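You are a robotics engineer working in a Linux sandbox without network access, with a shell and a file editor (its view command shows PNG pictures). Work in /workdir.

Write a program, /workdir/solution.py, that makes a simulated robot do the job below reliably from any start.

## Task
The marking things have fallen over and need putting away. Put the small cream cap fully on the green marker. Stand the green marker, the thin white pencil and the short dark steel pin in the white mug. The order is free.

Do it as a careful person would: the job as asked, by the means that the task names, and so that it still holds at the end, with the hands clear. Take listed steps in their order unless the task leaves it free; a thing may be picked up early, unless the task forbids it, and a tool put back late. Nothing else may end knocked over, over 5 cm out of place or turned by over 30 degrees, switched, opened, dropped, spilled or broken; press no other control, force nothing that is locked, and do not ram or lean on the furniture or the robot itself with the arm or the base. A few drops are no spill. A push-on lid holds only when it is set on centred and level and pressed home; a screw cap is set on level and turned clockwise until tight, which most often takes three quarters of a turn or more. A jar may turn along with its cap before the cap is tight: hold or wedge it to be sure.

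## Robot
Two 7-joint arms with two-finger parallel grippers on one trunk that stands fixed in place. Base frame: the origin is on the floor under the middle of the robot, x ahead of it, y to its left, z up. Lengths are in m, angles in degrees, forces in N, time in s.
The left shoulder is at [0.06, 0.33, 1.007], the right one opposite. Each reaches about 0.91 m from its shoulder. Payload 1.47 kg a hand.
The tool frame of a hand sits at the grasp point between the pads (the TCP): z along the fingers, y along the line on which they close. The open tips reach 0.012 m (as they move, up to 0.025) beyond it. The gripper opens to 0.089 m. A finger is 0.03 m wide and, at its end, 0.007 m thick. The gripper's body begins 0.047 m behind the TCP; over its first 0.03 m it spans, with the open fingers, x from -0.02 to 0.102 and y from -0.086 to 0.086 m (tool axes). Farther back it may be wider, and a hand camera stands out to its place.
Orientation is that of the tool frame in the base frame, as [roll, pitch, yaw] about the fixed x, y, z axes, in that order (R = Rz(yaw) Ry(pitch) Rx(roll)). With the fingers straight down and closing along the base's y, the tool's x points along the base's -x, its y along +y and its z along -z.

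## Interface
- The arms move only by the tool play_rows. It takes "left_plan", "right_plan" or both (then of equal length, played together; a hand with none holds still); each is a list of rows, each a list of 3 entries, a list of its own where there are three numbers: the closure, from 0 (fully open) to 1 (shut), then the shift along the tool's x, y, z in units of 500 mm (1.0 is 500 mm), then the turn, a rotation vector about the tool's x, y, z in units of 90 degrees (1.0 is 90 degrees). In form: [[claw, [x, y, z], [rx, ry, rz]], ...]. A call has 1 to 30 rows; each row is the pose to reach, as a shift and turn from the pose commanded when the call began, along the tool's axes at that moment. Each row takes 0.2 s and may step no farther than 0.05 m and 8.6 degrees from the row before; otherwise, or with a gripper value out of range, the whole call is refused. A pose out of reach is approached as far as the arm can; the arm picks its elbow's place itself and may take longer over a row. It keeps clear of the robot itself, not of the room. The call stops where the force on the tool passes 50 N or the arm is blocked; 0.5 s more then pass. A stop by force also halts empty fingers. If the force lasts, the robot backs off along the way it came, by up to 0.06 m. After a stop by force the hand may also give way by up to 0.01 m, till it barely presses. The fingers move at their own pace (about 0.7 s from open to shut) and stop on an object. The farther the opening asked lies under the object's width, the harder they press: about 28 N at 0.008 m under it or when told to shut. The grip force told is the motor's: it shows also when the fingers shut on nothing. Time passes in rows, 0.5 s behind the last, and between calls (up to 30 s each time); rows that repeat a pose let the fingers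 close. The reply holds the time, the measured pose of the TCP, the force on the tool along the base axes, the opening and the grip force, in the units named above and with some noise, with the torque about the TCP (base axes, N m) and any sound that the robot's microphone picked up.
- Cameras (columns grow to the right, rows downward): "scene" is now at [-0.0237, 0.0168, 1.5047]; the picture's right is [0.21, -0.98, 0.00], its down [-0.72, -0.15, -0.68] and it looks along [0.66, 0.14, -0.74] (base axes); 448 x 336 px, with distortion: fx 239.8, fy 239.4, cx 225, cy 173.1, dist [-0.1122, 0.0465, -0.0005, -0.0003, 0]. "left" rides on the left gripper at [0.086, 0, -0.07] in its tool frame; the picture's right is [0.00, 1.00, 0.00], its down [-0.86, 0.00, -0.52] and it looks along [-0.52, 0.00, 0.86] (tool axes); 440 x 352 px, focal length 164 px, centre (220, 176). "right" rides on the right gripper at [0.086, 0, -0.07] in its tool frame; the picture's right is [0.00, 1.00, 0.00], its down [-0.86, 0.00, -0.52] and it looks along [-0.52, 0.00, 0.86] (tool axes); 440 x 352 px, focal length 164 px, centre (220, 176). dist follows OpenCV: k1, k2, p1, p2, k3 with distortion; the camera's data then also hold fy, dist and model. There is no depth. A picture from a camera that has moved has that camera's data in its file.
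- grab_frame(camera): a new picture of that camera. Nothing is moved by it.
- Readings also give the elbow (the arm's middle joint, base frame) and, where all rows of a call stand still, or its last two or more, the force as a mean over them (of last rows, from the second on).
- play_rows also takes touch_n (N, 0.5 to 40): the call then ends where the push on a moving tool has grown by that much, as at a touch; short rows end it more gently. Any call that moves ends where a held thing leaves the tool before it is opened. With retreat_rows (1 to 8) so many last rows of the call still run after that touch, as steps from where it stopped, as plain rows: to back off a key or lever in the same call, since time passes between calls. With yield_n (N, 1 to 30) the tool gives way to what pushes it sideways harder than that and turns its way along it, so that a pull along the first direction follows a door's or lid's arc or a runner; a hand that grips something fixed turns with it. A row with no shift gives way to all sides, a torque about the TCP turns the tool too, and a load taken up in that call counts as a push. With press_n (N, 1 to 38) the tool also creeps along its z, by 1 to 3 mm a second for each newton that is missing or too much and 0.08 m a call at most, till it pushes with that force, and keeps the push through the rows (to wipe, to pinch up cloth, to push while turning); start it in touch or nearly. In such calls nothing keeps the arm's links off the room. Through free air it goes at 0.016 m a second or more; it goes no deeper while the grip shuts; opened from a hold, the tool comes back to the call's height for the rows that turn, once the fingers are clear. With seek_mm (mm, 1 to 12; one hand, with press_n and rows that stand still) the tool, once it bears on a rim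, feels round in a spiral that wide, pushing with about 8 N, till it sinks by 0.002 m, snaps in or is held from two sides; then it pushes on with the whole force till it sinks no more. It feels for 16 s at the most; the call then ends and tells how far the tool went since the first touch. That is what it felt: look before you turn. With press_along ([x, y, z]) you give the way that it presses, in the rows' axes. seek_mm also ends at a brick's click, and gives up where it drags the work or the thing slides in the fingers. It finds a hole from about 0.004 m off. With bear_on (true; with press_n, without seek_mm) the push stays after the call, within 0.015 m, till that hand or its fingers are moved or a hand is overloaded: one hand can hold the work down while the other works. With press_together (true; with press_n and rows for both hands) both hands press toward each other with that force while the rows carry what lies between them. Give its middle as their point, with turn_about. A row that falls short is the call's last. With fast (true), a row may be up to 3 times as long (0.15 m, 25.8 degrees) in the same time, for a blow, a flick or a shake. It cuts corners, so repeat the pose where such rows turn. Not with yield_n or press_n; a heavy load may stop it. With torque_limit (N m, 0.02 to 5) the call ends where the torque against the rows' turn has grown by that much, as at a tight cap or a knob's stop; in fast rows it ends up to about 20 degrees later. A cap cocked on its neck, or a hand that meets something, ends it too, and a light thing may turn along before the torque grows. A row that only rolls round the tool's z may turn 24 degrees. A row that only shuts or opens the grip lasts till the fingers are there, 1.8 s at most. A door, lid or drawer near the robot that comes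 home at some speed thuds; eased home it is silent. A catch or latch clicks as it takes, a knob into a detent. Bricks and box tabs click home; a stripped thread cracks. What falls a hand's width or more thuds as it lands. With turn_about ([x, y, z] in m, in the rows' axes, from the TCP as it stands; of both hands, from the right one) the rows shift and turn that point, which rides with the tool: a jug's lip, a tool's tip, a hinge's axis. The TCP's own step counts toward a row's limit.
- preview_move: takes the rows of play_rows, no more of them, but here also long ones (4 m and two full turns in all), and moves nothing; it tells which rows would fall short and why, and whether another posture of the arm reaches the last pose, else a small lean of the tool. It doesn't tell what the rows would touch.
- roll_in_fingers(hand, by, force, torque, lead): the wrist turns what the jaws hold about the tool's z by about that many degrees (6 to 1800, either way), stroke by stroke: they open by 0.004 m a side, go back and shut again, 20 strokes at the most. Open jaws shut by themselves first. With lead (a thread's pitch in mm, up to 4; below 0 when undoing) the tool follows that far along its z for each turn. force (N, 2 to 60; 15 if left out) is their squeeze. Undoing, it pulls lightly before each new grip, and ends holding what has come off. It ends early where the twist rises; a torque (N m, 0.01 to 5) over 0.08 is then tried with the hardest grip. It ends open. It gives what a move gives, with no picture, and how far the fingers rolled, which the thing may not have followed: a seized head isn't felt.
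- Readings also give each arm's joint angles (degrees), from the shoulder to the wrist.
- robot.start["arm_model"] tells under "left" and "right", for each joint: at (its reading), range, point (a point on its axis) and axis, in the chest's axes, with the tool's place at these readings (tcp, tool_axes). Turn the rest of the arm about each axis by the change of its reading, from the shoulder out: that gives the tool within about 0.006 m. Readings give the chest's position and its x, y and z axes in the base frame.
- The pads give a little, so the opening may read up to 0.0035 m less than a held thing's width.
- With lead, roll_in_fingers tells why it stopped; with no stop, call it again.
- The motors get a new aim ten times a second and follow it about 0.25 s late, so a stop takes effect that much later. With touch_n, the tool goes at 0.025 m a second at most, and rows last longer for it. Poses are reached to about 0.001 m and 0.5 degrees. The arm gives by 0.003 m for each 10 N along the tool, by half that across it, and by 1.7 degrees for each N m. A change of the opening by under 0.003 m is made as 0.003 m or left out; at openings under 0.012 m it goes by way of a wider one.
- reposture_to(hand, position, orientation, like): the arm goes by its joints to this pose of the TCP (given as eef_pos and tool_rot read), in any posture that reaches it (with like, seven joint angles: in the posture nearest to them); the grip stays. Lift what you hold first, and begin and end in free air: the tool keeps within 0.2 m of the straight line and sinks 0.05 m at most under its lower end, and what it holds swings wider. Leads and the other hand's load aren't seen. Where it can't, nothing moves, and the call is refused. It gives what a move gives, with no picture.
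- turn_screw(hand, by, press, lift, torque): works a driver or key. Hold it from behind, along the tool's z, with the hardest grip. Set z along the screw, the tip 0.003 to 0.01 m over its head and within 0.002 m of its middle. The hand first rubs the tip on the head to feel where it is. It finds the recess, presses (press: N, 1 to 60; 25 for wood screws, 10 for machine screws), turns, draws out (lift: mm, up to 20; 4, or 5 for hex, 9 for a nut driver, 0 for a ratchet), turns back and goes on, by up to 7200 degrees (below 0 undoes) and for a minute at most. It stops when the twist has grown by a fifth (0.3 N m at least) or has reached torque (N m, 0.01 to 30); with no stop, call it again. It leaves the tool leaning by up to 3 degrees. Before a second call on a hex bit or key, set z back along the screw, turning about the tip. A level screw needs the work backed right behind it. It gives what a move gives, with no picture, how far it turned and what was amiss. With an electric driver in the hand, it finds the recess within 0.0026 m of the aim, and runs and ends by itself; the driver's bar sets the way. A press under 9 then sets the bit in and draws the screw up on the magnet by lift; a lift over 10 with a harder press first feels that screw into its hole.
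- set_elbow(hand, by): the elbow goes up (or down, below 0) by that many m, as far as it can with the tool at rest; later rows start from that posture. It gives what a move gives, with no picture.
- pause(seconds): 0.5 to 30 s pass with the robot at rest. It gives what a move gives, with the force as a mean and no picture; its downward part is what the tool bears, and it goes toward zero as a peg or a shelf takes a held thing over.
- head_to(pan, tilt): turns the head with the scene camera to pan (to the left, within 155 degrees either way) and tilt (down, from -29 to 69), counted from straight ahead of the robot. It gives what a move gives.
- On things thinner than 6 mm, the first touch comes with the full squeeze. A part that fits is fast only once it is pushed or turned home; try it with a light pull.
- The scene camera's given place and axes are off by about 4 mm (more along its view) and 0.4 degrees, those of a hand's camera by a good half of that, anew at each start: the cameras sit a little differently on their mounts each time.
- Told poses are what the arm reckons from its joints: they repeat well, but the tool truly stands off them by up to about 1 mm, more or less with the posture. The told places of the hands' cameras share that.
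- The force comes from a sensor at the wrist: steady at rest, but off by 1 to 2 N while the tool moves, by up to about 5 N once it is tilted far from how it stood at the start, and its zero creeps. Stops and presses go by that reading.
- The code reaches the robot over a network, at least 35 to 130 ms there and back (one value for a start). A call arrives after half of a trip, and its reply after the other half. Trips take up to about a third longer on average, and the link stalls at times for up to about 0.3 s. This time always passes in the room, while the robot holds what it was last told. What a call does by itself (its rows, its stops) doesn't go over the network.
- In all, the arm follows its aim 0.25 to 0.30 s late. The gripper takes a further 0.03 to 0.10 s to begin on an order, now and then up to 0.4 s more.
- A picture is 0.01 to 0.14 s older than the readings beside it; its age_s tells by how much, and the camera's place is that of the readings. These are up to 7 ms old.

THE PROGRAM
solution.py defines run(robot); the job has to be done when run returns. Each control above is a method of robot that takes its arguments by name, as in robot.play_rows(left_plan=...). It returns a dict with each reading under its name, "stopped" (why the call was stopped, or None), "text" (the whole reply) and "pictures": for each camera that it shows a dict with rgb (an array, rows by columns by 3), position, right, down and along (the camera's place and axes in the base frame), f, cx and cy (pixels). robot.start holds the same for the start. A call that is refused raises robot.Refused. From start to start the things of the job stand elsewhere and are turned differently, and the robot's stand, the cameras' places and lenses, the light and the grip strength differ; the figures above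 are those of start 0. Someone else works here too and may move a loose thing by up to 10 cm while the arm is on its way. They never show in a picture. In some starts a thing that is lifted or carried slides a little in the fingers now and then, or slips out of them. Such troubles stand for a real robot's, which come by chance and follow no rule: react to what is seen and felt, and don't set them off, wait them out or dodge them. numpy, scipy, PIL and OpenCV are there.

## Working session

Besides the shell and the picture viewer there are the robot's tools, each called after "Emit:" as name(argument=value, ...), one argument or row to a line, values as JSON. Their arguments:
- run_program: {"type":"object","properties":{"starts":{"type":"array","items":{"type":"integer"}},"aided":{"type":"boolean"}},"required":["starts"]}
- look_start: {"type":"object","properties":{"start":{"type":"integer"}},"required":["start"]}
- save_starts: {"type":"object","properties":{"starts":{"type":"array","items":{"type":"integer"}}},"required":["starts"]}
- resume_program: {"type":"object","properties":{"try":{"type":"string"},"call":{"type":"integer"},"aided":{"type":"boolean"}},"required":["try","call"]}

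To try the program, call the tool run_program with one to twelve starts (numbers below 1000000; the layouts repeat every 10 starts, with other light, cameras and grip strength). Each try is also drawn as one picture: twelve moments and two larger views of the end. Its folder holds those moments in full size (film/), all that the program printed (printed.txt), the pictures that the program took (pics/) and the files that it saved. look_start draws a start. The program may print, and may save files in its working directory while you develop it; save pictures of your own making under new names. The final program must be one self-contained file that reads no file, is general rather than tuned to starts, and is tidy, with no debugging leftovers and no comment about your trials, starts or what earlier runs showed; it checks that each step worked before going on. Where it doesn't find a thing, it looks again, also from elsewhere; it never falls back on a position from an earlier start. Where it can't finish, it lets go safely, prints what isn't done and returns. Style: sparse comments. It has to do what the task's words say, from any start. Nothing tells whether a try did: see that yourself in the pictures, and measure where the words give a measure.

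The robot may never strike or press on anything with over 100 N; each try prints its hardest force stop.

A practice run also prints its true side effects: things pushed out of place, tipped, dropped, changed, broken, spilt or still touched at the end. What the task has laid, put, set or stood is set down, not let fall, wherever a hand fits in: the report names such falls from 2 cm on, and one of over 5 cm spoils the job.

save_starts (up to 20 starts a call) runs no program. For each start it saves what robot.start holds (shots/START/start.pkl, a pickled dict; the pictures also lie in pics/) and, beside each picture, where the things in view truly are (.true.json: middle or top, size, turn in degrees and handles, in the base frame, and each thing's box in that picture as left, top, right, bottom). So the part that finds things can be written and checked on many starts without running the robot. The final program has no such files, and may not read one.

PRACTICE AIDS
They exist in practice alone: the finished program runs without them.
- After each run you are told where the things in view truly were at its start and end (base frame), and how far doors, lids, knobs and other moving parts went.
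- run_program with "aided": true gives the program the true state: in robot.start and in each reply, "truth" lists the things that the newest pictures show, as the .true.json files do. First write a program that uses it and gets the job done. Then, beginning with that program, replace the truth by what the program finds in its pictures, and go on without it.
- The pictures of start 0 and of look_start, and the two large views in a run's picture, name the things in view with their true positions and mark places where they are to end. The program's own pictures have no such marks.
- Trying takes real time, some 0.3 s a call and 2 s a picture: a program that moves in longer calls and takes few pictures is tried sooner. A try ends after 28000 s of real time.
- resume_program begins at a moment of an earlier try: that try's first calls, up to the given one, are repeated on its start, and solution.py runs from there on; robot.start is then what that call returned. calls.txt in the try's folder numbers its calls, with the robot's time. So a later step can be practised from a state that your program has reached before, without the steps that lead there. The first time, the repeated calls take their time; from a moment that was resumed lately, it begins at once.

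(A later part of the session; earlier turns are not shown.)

```bash
cd /workdir && ls && wc -l src/* && cat build.sh && cat src/a_geometry.py src/b_arm.py
```

```text
build.sh
dev.py
ed.py
endpics.py
exp1.py
exp2.py
exp3.py
exp4.py
fl.sh
lg.sh
lib.py
mk_sets.py
mk_sets2.py
pics
probe.py
rel.sh
res.sh
runs
shots
sm.sh
solution.py
src
src_v1
start0
t1.py
t10.py
t11.py
t12.py
t13.py
t14.py
t15.py
t16.py
t17.py
t18.py
t19.py
t2.py
t20.py
t21.py
t22.py
t23.py
t24.py
t3.py
t4.py
t5.py
t6.py
t7.py
t7v.py
t8.py
t9.py
tr.sh
tv.py
tv2.py
v
v1_final.py
vdev.py
  169 src/a_geometry.py
  173 src/b_arm.py
  402 src/c_vision.py
  685 src/d_job.py
  120 src/e_dev.py
    8 src/z_main.py
 1557 total
#!/bin/bash
cd /workdir
if [ "$1" = final ]; then cat src/a_geometry.py src/b_arm.py src/c_vision.py src/d_job.py src/z_main.py > solution.py
else cat src/a_geometry.py src/b_arm.py src/c_vision.py src/d_job.py $1 src/e_dev.py > solution.py; fi
python -c "import ast;ast.parse(open('solution.py').read())" && wc -l solution.py
"""Caps the green marker and stands it, the pencil and the steel pin in the mug."""
from collections import Counter, defaultdict
from contextlib import suppress
from dataclasses import dataclass, replace
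from functools import lru_cache, partial
from itertools import product

import cv2
import numpy as np
from scipy import ndimage
from scipy.spatial.transform import Rotation

X, Y, Z = np.eye(3)

OPEN = 0.089
TIP = 0.0248  # how far the nearly shut fingertips reach beyond the TCP
REACH = 0.82  # from the shoulder, for a grasp on the table
CAMERA = np.array([0.086, 0, -0.07])
CAMERA_AXES = np.array([[0, 1, 0], [-0.8558, 0, -0.5173], [-0.5173, 0, 0.8558]])
LENGTH = {"pin": 0.095, "pencil": 0.146, "marker": 0.141, "capped marker": 0.164, "cap": 0.055}
RADIUS = {"pin": 0.005, "pencil": 0.0037, "marker": 0.0065, "capped marker": 0.007, "cap": 0.007}
JAWS = {kind: 2 * radius + (0.02 if kind == "cap" else 0.014) for kind, radius in RADIUS.items()}
SEAT = 0.032  # how far the cap goes over the marker's tip
LEAN = {"pin": 15, "pencil": 7, "capped marker": 7}  # steep enough not to slide in the mug
RELEASE = {"pin": JAWS["pin"], "pencil": 0.045, "capped marker": 0.045}
# Where things are gripped, from their foot. The rib near the cap's end must stay clear of the pads: it hangs on them.
HOLDS = {"pin": [0.091], "pencil": [0.12, 0.11], "capped marker": [0.121, 0.114], "marker": [0.068, 0.06],
         "cap": [0.04]}
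MUG_HEIGHT, MUG_FLOOR, MUG_INNER, MUG_OUTER, MUG_HANDLE = 0.080, 0.004, 0.038, 0.043, 0.076
GAP = 0.017  # between tip and cap while they are lined up
RISE = (MUG_HEIGHT + 0.03) * Z  # from the mug's floor to clear above its rim
# Where the hands look the table over from, as (x, y to their own side, tilt); later sets if something is missing.
VIEWS = [[(0.44, 0.19, 35), (0.44, 0.05, 35), (0.5, 0.11, 50)], [(0.38, 0.12, 15), (0.56, 0.06, 40)],
         [(0.42, 0.3, 25), (0.56, 0.26, 45)]]
EASY = np.array([14, -43, -18, 125, -4, 61, -21.0])  # a posture far from the ends of all joints
MATCH, MUG_MATCH, STOOD_MATCH = 0.42, 0.34, {"pin": 0.25, "pencil": 0.22, "capped marker": 0.15}
PATIENCE = 12


def unit(v):
    return np.asarray(v, float) / np.linalg.norm(v)


def turn(axis, degrees):
    return Rotation.from_rotvec(unit(axis) * np.radians(degrees)).as_matrix()


def swing(a, b):
    """The smallest rotation that takes direction a to b."""
    axis = np.cross(a, b)
    if np.linalg.norm(axis) < 1e-9:
        return np.eye(3) if a @ b > 0 else turn(np.cross(a, [0.3, 0.5, 0.8]), 180)
    return turn(axis, angle(a, b))


def angle(a, b):
    return np.degrees(np.arctan2(np.linalg.norm(np.cross(a, b)), np.dot(a, b)))


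def heading(v):
    return np.degrees(np.arctan2(v[1], v[0]))


def toward(degrees):
    return np.array([np.cos(np.radians(degrees)), np.sin(np.radians(degrees)), 0.0])


def flat(v):
    return np.asarray(v) * [1, 1, 0]


def aim(yaw, tilt=0.0):
    """Fingers down with the camera on the side `yaw`, then raised toward that side by `tilt`."""
    return turn(Z, yaw) @ turn(Y, -tilt) @ np.diag([1.0, -1.0, -1.0])


@dataclass
class Pose:
    p: np.ndarray
    R: np.ndarray

    def moved(self, shift):
        return Pose(self.p + shift, self.R)

    def to_base(self, points):
        return points @ self.R.T + self.p


@dataclass
class Rod:
    """A thin thing. Its foot is the pencil's point, the marker's butt or the cap's mouth."""
    kind: str
    foot: np.ndarray
    up: np.ndarray

    def at(self, s):
        return self.foot + np.multiply.outer(s, self.up)

    @property
    def top(self):
        return self.at(LENGTH[self.kind])

    @property
    def middle(self):
        return self.at(LENGTH[self.kind] / 2)

    @property
    def upright(self):
        return abs(self.up[2]) > 0.7

    def points(self):
        return self.at(np.linspace(0, LENGTH[self.kind], 16))

    def flipped(self):
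        return Rod(self.kind, self.top, -self.up)

    def in_tool(self, pose):
        return Rod(self.kind, pose.R.T @ (self.foot - pose.p), pose.R.T @ self.up)

    def in_base(self, pose):
        return Rod(self.kind, pose.to_base(self.foot), pose.R @ self.up)

    def distance(self, points):
        return segment_distance(points, self.foot, self.top) - RADIUS[self.kind]


def segment_distance(points, a, b):
    t = np.clip((points - a) @ (b - a) / ((b - a) @ (b - a)), 0, 1)
    return np.linalg.norm(points - a - t[..., None] * (b - a), axis=-1)


def ring_distance(points, centre, inner, outer, height):
    """Distance to a tube that stands at `centre`."""
    d = points - centre
    r = np.hypot(d[..., 0], d[..., 1])
    side, above = np.maximum(r - outer, inner - r), d[..., 2] - height
    return np.hypot(np.maximum(side, 0), np.maximum(above, 0)) + np.minimum(np.maximum(side, above), 0)


def hand_boxes(opening):
    """The hand as boxes in its tool frame: (x from, x to, y from, y to, z from, z to)."""
    w = opening / 2
    tip = TIP if opening < 0.06 else 0.015
    boxes = [(-0.022, 0.022, -0.045, 0.045, -0.075, -0.047), (-0.038, 0.038, -0.052, 0.052, -0.2, -0.075),
             (0.03, 0.103, -0.016, 0.016, -0.1, -0.052)]
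    for s in (-1, 1):
        boxes += [(-0.016, 0.016, s * w, s * (w + 0.008), tip - 0.025, tip),
                  (-0.016, 0.016, s * w, s * (w + 0.017), tip - 0.05, tip - 0.025),
                  (-0.02, 0.02, s * w / 2, s * (0.05 + 0.8 * w), -0.09, tip - 0.05)]
    return boxes


def tip_depth(R):
    """How far below the TCP the lowest corner of the nearly shut fingers is."""
    return -TIP * R[2, 2] + 0.015 * abs(R[2, 0])


@lru_cache(maxsize=64)
def hand_points(opening):
    points = []
    for box in hand_boxes(opening):
        step = 0.01 if box[5] > 0.01 else 0.022
        spans = [np.linspace(a, b, 2 + int(abs(b - a) / step)) for a, b in zip(box[::2], box[1::2])]
        points += product(*spans)
    # The offset wrist joint may hang out to any side.
    points += [0.12 * toward(a) - 0.25 * Z for a in range(0, 360, 30)]
    return np.array(points)


class Setback(Exception):
    """A step did not work; look again and try anew."""


class NotFound(Setback):
    pass


class Arm:
    def __init__(self, robot, state, side):
        self.robot, self.state, self.side = robot, state, side
        self.sign = 1 if side == "left" else -1
        self.model = {name: np.array(value) for name, value in robot.start["arm_model"][side].items()}
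        self.shoulder = state["chest position"] + self.model["point"][0]
        self.asked = self.read("opening")
        self.load = None
        self.heard = ""
        self.shifts = []
        self.missed = []

    def read(self, name):
        return self.state[f"{self.side}_{name}"]

    @property
    def pose(self):
        R = Rotation.from_euler("xyz", self.read("tool_rot"), degrees=True).as_matrix()
        return Pose(np.array(self.read("eef_pos")), R)

    @property
    def held(self):
        return self.load.in_base(self.pose)

    def outline(self):
        points = hand_points(self.read("opening"))
        return points if self.load is None else np.vstack([points, self.load.points()])

    def picture(self, reply):
        data, opening = reply["pictures"][self.side], self.read("opening")
        if opening > 0.085 and len(self.shifts) < 3:
            self.shifts.append(camera_shift(Picture(data, self.pose, opening), opening))
        return Picture(data, self.pose, opening, np.median(self.shifts or [np.zeros(3)], axis=0))

    def look(self):
        return self.picture(self.robot.grab_frame(camera=self.side))

    def distance(self, points, pose=None):
        """From this arm as it stands, or as it would with the hand at `pose`."""
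        elbow = np.array(self.read("elbow")) if pose is None else self.shoulder + [0.15, 0, 0.25]
        pose = pose or self.pose
        wrist = pose.to_base(-0.25 * Z)
        parts = [(pose.p, pose.to_base(-0.06 * Z), 0.03), (pose.to_base(-0.08 * Z), wrist, 0.06),
                 (pose.to_base(-0.08 * Z), pose.to_base(CAMERA), 0.025), (wrist, elbow, 0.09),
                 (pose.to_base(-0.05 * Z + 0.05 * Y), pose.to_base(-0.05 * Z - 0.05 * Y), 0.03)]
        if self.load is not None:
            parts.append((pose.to_base(self.load.foot), pose.to_base(self.load.top), 0.008))
        return np.min([segment_distance(points, a, b) - r for a, b, r in parts], axis=0)

    def spare_reach(self, pose):
        z = pose.R[:, 2]
        d = pose.p - 0.247 * z - self.shoulder
        return 0.64 - np.hypot(d @ z, np.linalg.norm(np.cross(d, z)) - 0.076)

    def untwisted(self, p, z):
        """The orientation with the fingers along z and the last joint near the middle of its range."""
        R = aim(heading(p - self.shoulder), 45)
        return swing(R[:, 2], z) @ R

    def twist(self, pose):
        return heading(self.untwisted(pose.p, pose.R[:, 2]).T @ pose.R[:, 0])

    def posed(self, joints):
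        """The tool's pose and the elbow's place at these joint angles."""
        model = self.model
        p, R, elbow = model["tcp"], model["tool_axes"].T, model["point"][3]
        turns = Rotation.from_rotvec(model["axis"] * np.radians(joints - model["at"])[:, None]).as_matrix()
        for k, (T, point) in reversed(list(enumerate(zip(turns, model["point"])))):
            p, R, elbow = T @ (p - point) + point, T @ R, T @ (elbow - point) + point if k < 3 else elbow
        return Pose(p + self.state["chest position"], R), elbow + self.state["chest position"]

    def reposture(self, joints):
        pose, _ = self.posed(joints)
        orientation = Rotation.from_matrix(pose.R).as_euler("xyz", degrees=True)
        self.take(self.robot.reposture_to(hand=self.side, position=pose.p.tolist(), orientation=orientation.tolist(),
                                          like=joints.tolist()))

    def wound_up(self):
        """Whether shoulder or wrist have flipped over, toward the ends of their ranges."""
        joints = self.read("joint angles")
        return max(abs(joints[0]), abs(joints[2]), abs(joints[4])) > 100 or joints[5] < 0

    def strain(self, pose):
        """0 for an easy pose, 1 and more where the arm is unlikely to get."""
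        outward = unit(flat(pose.p - self.shoulder))
        missed = sum(np.linalg.norm(m.p - pose.p) < 0.15 and np.abs(m.R - pose.R).max() < 0.3 for m in self.missed)
        return (missed + max(0, 1 - self.spare_reach(pose) / 0.03) + max(0, abs(self.twist(pose)) - 140) / 25
                + max(0, angle(pose.R[:, 2], unit(outward - 1.5 * Z)) - 50) / 25)

    def line(self, a, b, step=0.035):
        """Poses from a to b, turning the way round that the last joint allows."""
        ta, tb = self.twist(a), self.twist(b)
        za, zb = a.R[:, 2], b.R[:, 2]
        tilt = Rotation.from_matrix(swing(za, zb)).as_rotvec()
        sweep = angle(za, zb) + abs(tb - ta + heading(a.p - self.shoulder) - heading(b.p - self.shoulder))
        n = int(np.ceil(max(np.linalg.norm(b.p - a.p) / step, sweep / 6.5, 1)))
        poses = []
        for t in np.linspace(0, 1, n + 1)[1:]:
            p = a.p + t * (b.p - a.p)
            z = Rotation.from_rotvec(t * tilt).apply(za)
            poses.append(Pose(p, self.untwisted(p, z) @ turn(Z, ta + t * (tb - ta))))
        return poses

    def play(self, poses, **options):
        """Runs through the poses; tells why the arm stopped early, or None."""
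        start = self.pose
        rows, last = [], start
        for pose in poses:
            step = Rotation.from_matrix(last.R.T @ pose.R).as_rotvec()
            n = int(np.ceil(max(np.degrees(np.linalg.norm(step)) / 8, np.linalg.norm(pose.p - last.p) / 0.045, 1)))
            rows += [Pose(last.p + (pose.p - last.p) * k / n, last.R @ Rotation.from_rotvec(step * k / n).as_matrix())
                     for k in range(1, n + 1)]
            last = pose
        turns = [Rotation.from_matrix(start.R.T @ r.R).as_rotvec(degrees=True) for r in rows[:30]]
        count = next((k for k, w in enumerate(turns) if np.linalg.norm(w) > 165), len(turns))
        stopped = self.send([(start.R.T @ (r.p - start.p), w) for r, w in zip(rows[:count], turns)], **options)
        if stopped or count == len(rows) or np.linalg.norm(self.pose.p - rows[count - 1].p) > 0.02:
            return stopped
        return self.play(rows[count:], **options)

    def travel(self, poses):
        """Plays a free move in parts and keeps the elbow up, which sinks while the hand is near level."""
        while poses:
            count = next((k for k, pose in enumerate(poses) if k >= 8 and pose.R[2, 2] > -0.5), len(poses))
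            stopped = self.play(poses[:count])
            if stopped or np.linalg.norm(self.pose.p - poses[count - 1].p) > 0.02:
                return stopped
            sunk, poses = self.shoulder[2] + 0.16 - self.read("elbow")[2], poses[count:]
            if sunk > 0 and self.pose.R[2, 2] > -0.6:
                with suppress(self.robot.Refused):
                    self.take(self.robot.set_elbow(hand=self.side, by=sunk + 0.08))

    def send(self, rows, **options):
        closure = float(np.clip(1 - self.asked / OPEN, 0, 1))
        plan = [[closure, (np.asarray(d) / 0.5).tolist(), (np.asarray(w) / 90).tolist()] for d, w in rows]
        return self.take(self.robot.play_rows(**{f"{self.side}_plan": plan}, **options))

    def take(self, reply):
        self.state.update(reply)
        self.heard = str(reply.get("heard", ""))
        return reply["stopped"]

    def slide(self, shift, step=0.02, **options):
        """A straight move from the commanded pose."""
        d = self.pose.R.T @ shift
        n = int(np.clip(np.ceil(np.linalg.norm(d) / step), 1, 30))
        return self.send([(d * k / n, np.zeros(3)) for k in range(1, n + 1)], **options)

    def settle(self, goal):
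        for _ in range(2):
            pose = self.pose
            there = np.linalg.norm(goal.p - pose.p) < 0.0008 and np.abs(goal.R - pose.R).max() < 0.01
            if there or self.play([goal]):
                return

    def grip(self, opening):
        if opening == self.asked:
            return
        self.asked = opening
        if opening > 0:
            self.load = None
        self.send([(np.zeros(3), np.zeros(3))] * 3)

    def holds(self, kind):
        return abs(self.read("opening") - 2 * RADIUS[kind]) < 0.0035
```

```bash
cd /workdir && cat src/d_job.py | head -420
```

```text
def cheapest(options):
    return min(options, key=lambda option: option[0])


def short_of(value, wanted):
    """0 where the value is as large as wanted, 1 where it is down to nothing."""
    return max(0.0, 1 - value / wanted)


class Job:
    def __init__(self, robot):
        self.robot = robot
        self.state = dict(robot.start)
        self.left, self.right = self.arms = [Arm(robot, self.state, side) for side in ("left", "right")]
        self.table = table_height([arm.picture(robot.start) for arm in self.arms],
                                  0.55, min(arm.pose.p[2] for arm in self.arms) - 0.1)
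        self.table_felt = False
        self.margin = self.mug = self.home = None
        self.decoy = lambda kind, points, way: 0
        self.lying = {}
        self.stood = {}  # measured from the mug's base
        self.mistaken = defaultdict(list)
        self.capped = False

    def other(self, arm):
        return self.right if arm is self.left else self.left

    # ---- free space and travel

    def clearance(self, points, skip=None):
        """Distance to what is known to be there, the table aside."""
        found = [np.ones(points.shape[:-1])]
        found += [rod.distance(points) for rod in self.lying.values() if rod.kind != skip]
        if self.mug is not None:
            found.append(ring_distance(points, self.mug, MUG_INNER, MUG_OUTER, MUG_HEIGHT))
            found += [rod.distance(points - self.mug) for rod in self.stood.values()]
        return np.min(found, axis=0)

    def leeway(self, points):
        """Distance to the space round the mug that its handle or what leans in it may take up."""
        if self.mug is None:
            return np.ones(points.shape[:-1])
        height = max([0.07] + [LENGTH[kind] + MUG_FLOOR for kind in self.stood if kind != "pin"])
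        return ring_distance(points, self.mug, -1, MUG_HANDLE, height)

    def room(self, arm, poses):
        outline = arm.outline()
        points = np.array([pose.to_base(outline) for pose in poses])
        return np.array([self.clearance(points).min(1), self.leeway(points).min(1) + 0.005,
                         points[..., 2].min(1) - self.table, self.other(arm).distance(points).min(1)])

    def lifted_clear(self, arm, pose):
        raised = [pose.moved(h * Z) for h in np.arange(0, 0.13, 0.02)]
        return raised[np.argmax(np.minimum(self.room(arm, raised)[:3].min(0), 0.015))]

    def route(self, arm, goal):
        """The lowest way to the goal that keeps clear of everything."""
        start = arm.pose
        wanted = np.minimum(self.room(arm, [start, goal]).min(1) - 0.002, 0.02)[:, None]
        ways = [[start, goal]]
        for lift, back in product(np.arange(0, 0.2, 0.03), (0, 0.06)):
            height = max(start.p[2], goal.p[2]) + lift
            vias = [Pose(flat(end.p) + height * Z - back * unit(flat(end.p - arm.shoulder)), end.R)
                    for end in (start, goal)]
            ways.append([start] + vias + [goal])
        best = None
        for way in ways:
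            legs = [(a, b) for a, b in zip(way, way[1:]) if np.linalg.norm(a.p - b.p) > 0.001 or a.R is not b.R]
            dense = [pose for a, b in legs for pose in arm.line(a, b, 0.012)] or [goal]
            lack = (wanted - self.room(arm, dense)).max()
            lack = max(lack, min(0, arm.spare_reach(goal), arm.spare_reach(start)) - min(map(arm.spare_reach, dense)))
            if best is None or lack < best[0]:
                best = lack, [pose for a, b in legs for pose in arm.line(a, b)] or [goal]
            if lack <= 1e-6:
                break
        return best[1]

    def check_loads(self):
        for arm in self.arms:
            if arm.load is not None and not arm.holds(arm.load.kind):
                kind, arm.load = arm.load.kind, None
                raise Setback(f"the {kind} slipped out of the {arm.side} hand")

    def go(self, arm, goal, within=0.006):
        why = "out of reach"
        for attempt in range(4):
            pose = arm.pose
            if np.linalg.norm(pose.p - goal.p) < within and np.abs(pose.R - goal.R).max() < 8 * within:
                return
            if attempt == 3 or goal.to_base(arm.outline())[:, 2].min() < self.table:
                break
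            if attempt == 2:
                self.unwind(arm)
            why = arm.travel(self.route(arm, goal)) or why
            self.check_loads()
            if "force" in why or "outside" in why:
                arm.slide(0.04 * Z)
                break
        arm.missed.append(goal)
        raise Setback(f"the {arm.side} hand did not get there ({why})")

    def make_way(self, arm):
        rest = Pose(np.array([0.42, arm.sign * 0.36, self.table + 0.23]), aim(-arm.sign * 20, 25))
        self.go(arm, rest, 0.03)
        if arm.load is None and arm.wound_up():
            self.unwind(arm)
            self.go(arm, rest, 0.03)

    def unwind(self, arm):
        """Takes the joints back to an easy posture, by the roomiest of many ways."""
        start, (low, high) = np.array(arm.read("joint angles")), arm.model["range"].T
        goal, shares = EASY + 40 * (arm.load is not None) * np.eye(7)[0], np.linspace(0, 1, 25)[1:, None]
        window = np.array([[0.25, -0.55, self.table + 0.1], [0.72, 0.55, self.table + 0.6]])

        def rated(detour):
            way = np.clip(start + shares * (goal - start) + np.sin(np.pi * shares) * detour, low + 2, high - 2)
            poses, elbows = zip(*map(arm.posed, way))
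            places = np.array([pose.p for pose in poses])
            return (np.maximum(0.04 - self.room(arm, poses), 0).sum() + np.abs(detour).sum() / 5000
                    + np.maximum(self.table + 0.15 - np.array(elbows)[:, 2], 0).sum()
                    + 0.2 * np.abs(places - places.clip(*window)).sum()), way

        random, best = np.random.default_rng(0), np.zeros(7)
        for spread in (40, 25, 12):
            best = min([best, *(best + random.normal(0, spread, (40, 7)))], key=lambda detour: rated(detour)[0])
        for joints in rated(best)[1][2::3]:
            try:
                arm.reposture(joints)
            except self.robot.Refused:
                continue
            self.check_loads()

    # ---- looking

    def view(self, arm, pose):
        beyond = max(0, 0.02 - arm.spare_reach(self.lifted_clear(arm, pose)))
        self.go(arm, self.lifted_clear(arm, pose.moved(1.5 * beyond * unit(flat(arm.shoulder - pose.p)))), 0.03)
        return arm.look()

    def overview(self, places):
        pictures = []
        for arm in sorted(self.arms, key=lambda a: -a.pose.p[2]):
            self.make_way(arm)
            arm.grip(OPEN)
        for arm in self.arms:
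            for x, y, tilt in places:
                place = np.array([x, arm.sign * y, self.table + 0.19])
                pictures.append(self.view(arm, Pose(place, aim(-arm.sign * 10, tilt))))
            self.make_way(arm)
        return pictures

    def plausible(self, kind, points):
        free = self.margin(points) > (-0.06 if kind == "mug" else -0.02)
        for place in self.mistaken[kind]:
            free &= np.linalg.norm(flat(points - place), axis=-1) > 0.04
        return free

    def find(self, pictures, kind, window=SEARCH):
        """How well the likeliest place on the table matches the thing, and the thing at that place."""
        def allowed(points):
            free, points = self.plausible(kind, points), flat(points)
            free &= np.min([np.linalg.norm(points - flat(arm.shoulder), axis=-1) for arm in self.arms], axis=0) < REACH
            if self.mug is not None:
                free &= np.linalg.norm(points - flat(self.mug), axis=-1) > MUG_OUTER
            for rod in self.lying.values():
                free &= (rod.kind == kind) | (rod.distance(points + rod.foot[2] * Z) > 0.003)
            return free

        fits = [find_standing_cap(pictures, self.table, allowed, window)] if kind == "cap" else []
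        if not fits or fits[0][0] < 0.7:
            fits.append(find_lying(pictures, kind, self.table, allowed, self.decoy, window))
        return best_of(fits)

    def level(self, pictures):
        """Refines the table's height by where the views of a lying thing cross."""
        for kind, picture in product(("marker", "pencil", "pin"), pictures):
            score, rod = self.find([picture], kind)
            if score > 0.55:
                sight, rises = rod.middle - picture.eye, np.arange(-0.016, 0.016, 0.001)
                feet = rod.foot + rises[:, None] * sight / sight[2]
                self.table += rises[np.argmax(lying_score(pictures, kind, feet, np.tile(rod.up, (len(feet), 1))))]
                return

    def sought(self):
        kinds = ["capped marker", "pencil", "pin"] if self.capped else ["marker", "pencil", "pin", "cap"]
        return [kind for kind in kinds if kind not in self.stood and kind not in self.lying]

    def survey(self):
        """Looks the table over for the mug and for all that is not in it, from more places if need be."""
        for count, places in enumerate(VIEWS):
            pictures = self.overview(places)
            if self.margin is None:
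                self.margin = wood_margins(pictures, self.table)
                self.level(pictures)
            if count == 0:
                self.lying, first, mug = {}, pictures, None
            if mug is None:
                score, found = find_mug(pictures, self.table, partial(self.plausible, "mug"))
                if score > MUG_MATCH:
                    self.mug = mug = found
            for kind in self.sought():
                score, rod = self.find(pictures, kind)
                if score > MATCH:
                    self.lying[kind] = rod
            if mug is not None and set(self.sought()) & set(IN_MUG):
                self.stood.update(self.look_in_mug(self.sought()))
            if mug is not None and not self.sought():
                break
            self.mistaken.clear()
        if self.home is None and self.lying:
            rods = [replace(rod) for rod in self.lying.values()]
            self.margin, self.decoy = wood_margins(first, self.table, rods), partial(body_evidence, first, rods)
            self.home = flat(np.mean([rod.middle for rod in rods], axis=0))

    def locate_mug(self, pictures):
        score, mug = find_mug(pictures, self.table, lambda points: self.margin(points) > -0.06, around(self.mug, 0.06))
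        off = np.linalg.norm(mug - self.mug)
        seen = score > MUG_MATCH - 0.08 * (off < 0.006)
        if not seen:
            self.mistaken["mug"].append(self.mug)
        if not seen or off > 0.02:
            raise Setback("the mug is not where it was")
        return mug

    def look_in_mug(self, kinds):
        """Those of the things that are seen standing in the mug."""
        arm = min(self.arms, key=lambda a: np.linalg.norm(a.shoulder - self.mug))
        self.make_way(self.other(arm))
        self.make_way(arm)
        arm.grip(OPEN)
        yaw = heading(self.mug - arm.shoulder)
        R = aim(yaw, 45)
        pictures = [self.view(arm, Pose(self.mug + 0.32 * Z - 0.11 * toward(yaw + side) - R @ CAMERA, R))
                    for side in (-60, 0, 60)]
        self.make_way(arm)
        self.mug = self.locate_mug(pictures)
        fits = {kind: find_in_mug(pictures, self.mug, kind) for kind in kinds if kind in IN_MUG}
        return {kind: rod for kind, (score, rod) in fits.items() if score > STOOD_MATCH[kind]}

    def inspect(self, arm, rod, R):
        """Finds the thing anew from close by; tells whether it was about where it was thought to be."""
        R = aim(heading(R[:, 0])) if rod.upright else R
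        offsets = [0.08 * R[:, 1], -0.08 * R[:, 1]] if rod.upright else [-0.05 * flat(R[:, 0])]
        pictures = [self.view(arm, Pose(flat(rod.middle) + (self.table + 0.11) * Z + d, R)) for d in offsets]
        score, found = self.find(pictures, rod.kind, around(rod.middle, 0.13))
        there = score > MATCH and np.linalg.norm(found.middle - rod.middle) < 0.03 and found.upright == rod.upright
        if not there and score < 0.6:
            self.mistaken[rod.kind].append(rod.middle)
            raise Setback(f"the {rod.kind} is not where it seemed to be")
        self.lying[rod.kind] = self.mouth_first(arm, found) if there and rod.kind == "cap" and not rod.upright else found
        return there

    def mouth_first(self, arm, cap):
        """Looks at both ends of the lying cap to tell which is the mouth."""
        ends = cap, cap.flipped()
        views = [[Pose(cap.middle + 0.18 * Z - 0.14 * end.up - R @ CAMERA, R) for end in ends]
                 for R in (aim(heading(cap.up) + a, 15) for a in (90, -90))]
        views = min(views, key=lambda pair: abs(arm.twist(pair[0])))
        return ends[np.argmax([mouth_sign(self.view(arm, pose), end) for pose, end in zip(views, ends)])]

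    def confirm(self, arm, rod):
        """Makes sure that the thing is still under the fingers."""
        pictures, needed = [arm.look()], 0.3
        if rod.upright:
            score, _ = find_standing_cap(pictures, self.table, lambda p: p[..., 2] > 0, around(rod.foot, 0.006))
        else:
            score, _ = fit_lying(pictures, rod)
            needed = max(needed, fit_lying(pictures, rod, 0.1)[0] - 0.18)  # it may have been pushed lengthwise
        if score < needed:
            raise Setback(f"the {rod.kind} has moved")

    # ---- picking up and putting down

    def hand_cost(self, arm, pose, kind):
        points, other = pose.to_base(hand_points(JAWS[kind])), self.other(arm)
        return (max(arm.strain(pose), arm.strain(pose.moved(0.03 * Z))) + 0.3 * np.linalg.norm(pose.p - arm.shoulder)
                + 1.25 * short_of(self.clearance(points, kind).min(), 0.01)
                + 0.4 * min(short_of(self.leeway(points).min(), 0.01), 2)
                + (other.load is not None and short_of(other.distance(points).min(), 0.04)))

    def grasp_from_above(self, rod, s, way, tilt=0):
        R = aim(heading(way), tilt)
        return Pose(flat(rod.at(s) - TIP * R[:, 2]) + (self.table + tip_depth(R) + 0.001) * Z, R)

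    def grasps(self, rod):
        """The grasps that suit the thing's next step, with the camera over the end that is to go up."""
        arms = {"cap": [self.right], "marker": [self.left]}.get(rod.kind, self.arms)
        if rod.upright:
            for yaw, tilt in product(range(0, 360, 15), (0, 20)):
                R = aim(yaw, tilt)
                pose = Pose(flat(rod.foot) + (self.table + 0.035) * Z - 0.018 * R[:, 2], R)
                yield self.hand_cost(self.right, pose, "cap") + tilt / 50 + abs(yaw - 90) / 900, self.right, pose
            return
        for one, s, arm in product([rod, rod.flipped()] if rod.kind == "pin" else [rod], HOLDS[rod.kind], arms):
            pose = self.grasp_from_above(one, s, one.up)
            cost = self.hand_cost(arm, pose, rod.kind) + 3 * abs(s - HOLDS[rod.kind][0])
            if rod.kind in IN_MUG and self.mug is not None:
                cost += 3 * max(0, np.linalg.norm(flat(self.mug - arm.shoulder)) - 0.7)
            yield cost + abs(arm.twist(pose)) / 1000, arm, pose

    def any_grasps(self, rod):
        free = [arm for arm in self.arms if arm.load is None]
        for share, sense, tilt, arm in product(np.linspace(0, 1, 11), (1, -1), (0, 20, 40), free):
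            if tilt == 0 or 0.25 < share < 0.75:  # leaning fingers reach farther, but hold with a corner only
                pose = self.grasp_from_above(rod, share * LENGTH[rod.kind], sense * rod.up, tilt)
                yield self.hand_cost(arm, pose, rod.kind) + 0.4 * abs(share - 0.5) + tilt / 120, arm, pose

    def choose_grasp(self, kind):
        """Arm, pose and the thing to take, and whether that only serves to lay it or a neighbour out better."""
        rod = self.lying[kind]
        options = [(*cheapest(self.grasps(rod)), kind, False)]
        if options[0][0] > 1:
            for near in self.lying.values():
                if not near.upright and near.distance(rod.points()).min() < 0.03:
                    cost, arm, pose = cheapest(self.any_grasps(near))
                    options.append((cost + (0.3 if near is rod else 0.5), arm, pose, near.kind, True))
        return cheapest(options)[1:]

    def pick(self, kind, keep=True):
        """Takes the thing, after laying it or its neighbours out better if need be; without `keep`, only the latter."""
        for _ in range(6):
            arm, pose, taken, interim = self.choose_grasp(kind)
            if not keep and not interim:
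                return None
            self.clear_for(arm, pose.p)
            if not self.inspect(arm, self.lying[taken], pose.R):
                continue
            arm, pose, now, interim = self.choose_grasp(kind)
            if now == taken and (keep or interim):
                self.clear_for(arm, pose.p)
                self.grasp(arm, taken, pose)
                if not interim:
                    return arm
                self.put_down(arm)
        raise Setback(f"found no good grasp of the {kind}")

    def clear_for(self, arm, place):
        """Takes the other hand out of the way; with a load it stays low over the table."""
        other = self.other(arm)
        if other.load is None:
            self.make_way(other)
        elif other is self.left and other.pose.p[1] < place[1] + 0.28:
            aside = other.pose.moved((place[1] + 0.3 - other.pose.p[1]) * Y)
            self.go(other, self.lifted_clear(other, aside), 0.02)

    def lower(self, arm, goal, doubt, deeper, up=Z):
        """Goes down till it touches, slowly from `doubt` above the goal; tells how far above that it was."""
        touched = arm.play(arm.line(arm.pose, goal.moved(doubt * up), 0.005), touch_n=4)
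        touched = touched or arm.slide(-(doubt + deeper) * up, 0.001, touch_n=2.5)
        return arm.pose.p[2] - goal.p[2] if touched else None

    def feel_table(self, height):
        rise = (height - self.table) * Z
        self.table, self.table_felt = height, True
        self.mug = None if self.mug is None else self.mug + rise
        for rod in self.lying.values():
            rod.foot = rod.foot + rise

    def grasp(self, arm, kind, pose):
        rod = self.lying[kind]
        arm.grip(JAWS[kind])
        hover = pose.moved((0.04 if rod.upright else 0.03) * Z)
        self.go(arm, hover)
        arm.settle(hover)
        self.confirm(arm, rod)
        if rod.upright:
            if arm.play(arm.line(arm.pose, pose, 0.005), touch_n=3):
                raise Setback("the fingers met something on their way to the cap")
        else:
            doubt = 0.003 if self.table_felt else 0.007
            above = self.lower(arm, pose, doubt, doubt + 0.003)
            if above is not None and above > doubt:
                raise Setback(f"the fingers met something on their way to the {kind}")
            if above is not None:
                self.feel_table(arm.pose.p[2] - tip_depth(pose.R))
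            arm.slide((self.table + tip_depth(pose.R) + 0.0009 - arm.pose.p[2]) * Z)
            self.confirm(arm, rod)
        arm.grip(0)
        if not arm.holds(kind):
            arm.grip(JAWS[kind])
            self.mistaken[kind].append(rod.middle)
            raise Setback(f"the {kind} was not where the fingers closed")
        arm.load = rod.in_tool(arm.pose)
        arm.load.foot[1] = 0
        arm.load.up = unit(arm.load.up * [1, 0, 1])
        del self.lying[kind]
        arm.slide(0.03 * Z, 0.008)
        self.check_loads()

    def free_spots(self, count):
        spots = grid(self.table, 0.025).reshape(-1, 3)
        costs = (np.linalg.norm(flat(spots) - self.home, axis=1) + np.maximum(0.09 - self.margin(spots), 0) * 5
                 + np.maximum(0.05 - np.minimum(self.clearance(spots), self.leeway(spots)), 0) * 5)
        return spots[np.argsort(costs)[:count]]

    def put_down(self, arm):
        """Sets the held thing on a free place from which it is easy to take again."""
        load = arm.load
        self.clear_for(arm, self.home)

        def placing(spot, yaw):
            R, standing = aim(yaw), load.up[2] < -0.8
            up = Z if standing else unit(flat(R @ load.up))
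            R = swing(R @ load.up, up) @ R
            rod = Rod(load.kind, spot if standing else spot + RADIUS[load.kind] * Z - LENGTH[load.kind] / 2 * up, up)
            pose, points = Pose(rod.foot - R @ load.foot, R), rod.points()
            return (self.hand_cost(arm, pose, load.kind) + 2 * np.linalg.norm(flat(spot) - self.home)
                    + 2 * short_of(self.clearance(points).min(), 0.04) + short_of(self.leeway(points).min(), 0.03)
                    + 2 * short_of(self.margin(points).min(), 0.06)), rod, pose

        spots = self.free_spots(30)
        options = [cheapest(placing(spot, yaw) for spot in spots) for yaw in range(0, 360, 30)]
        _, rod, pose = cheapest((cost + cheapest(self.grasps(rod))[0], rod, pose) for cost, rod, pose in options)
        self.go(arm, pose.moved(0.025 * Z))
        self.lower(arm, pose, 0.005, 0.006)
        self.check_loads()
        arm.grip(arm.read("opening") + 0.008)
        self.lying[rod.kind] = rod
```

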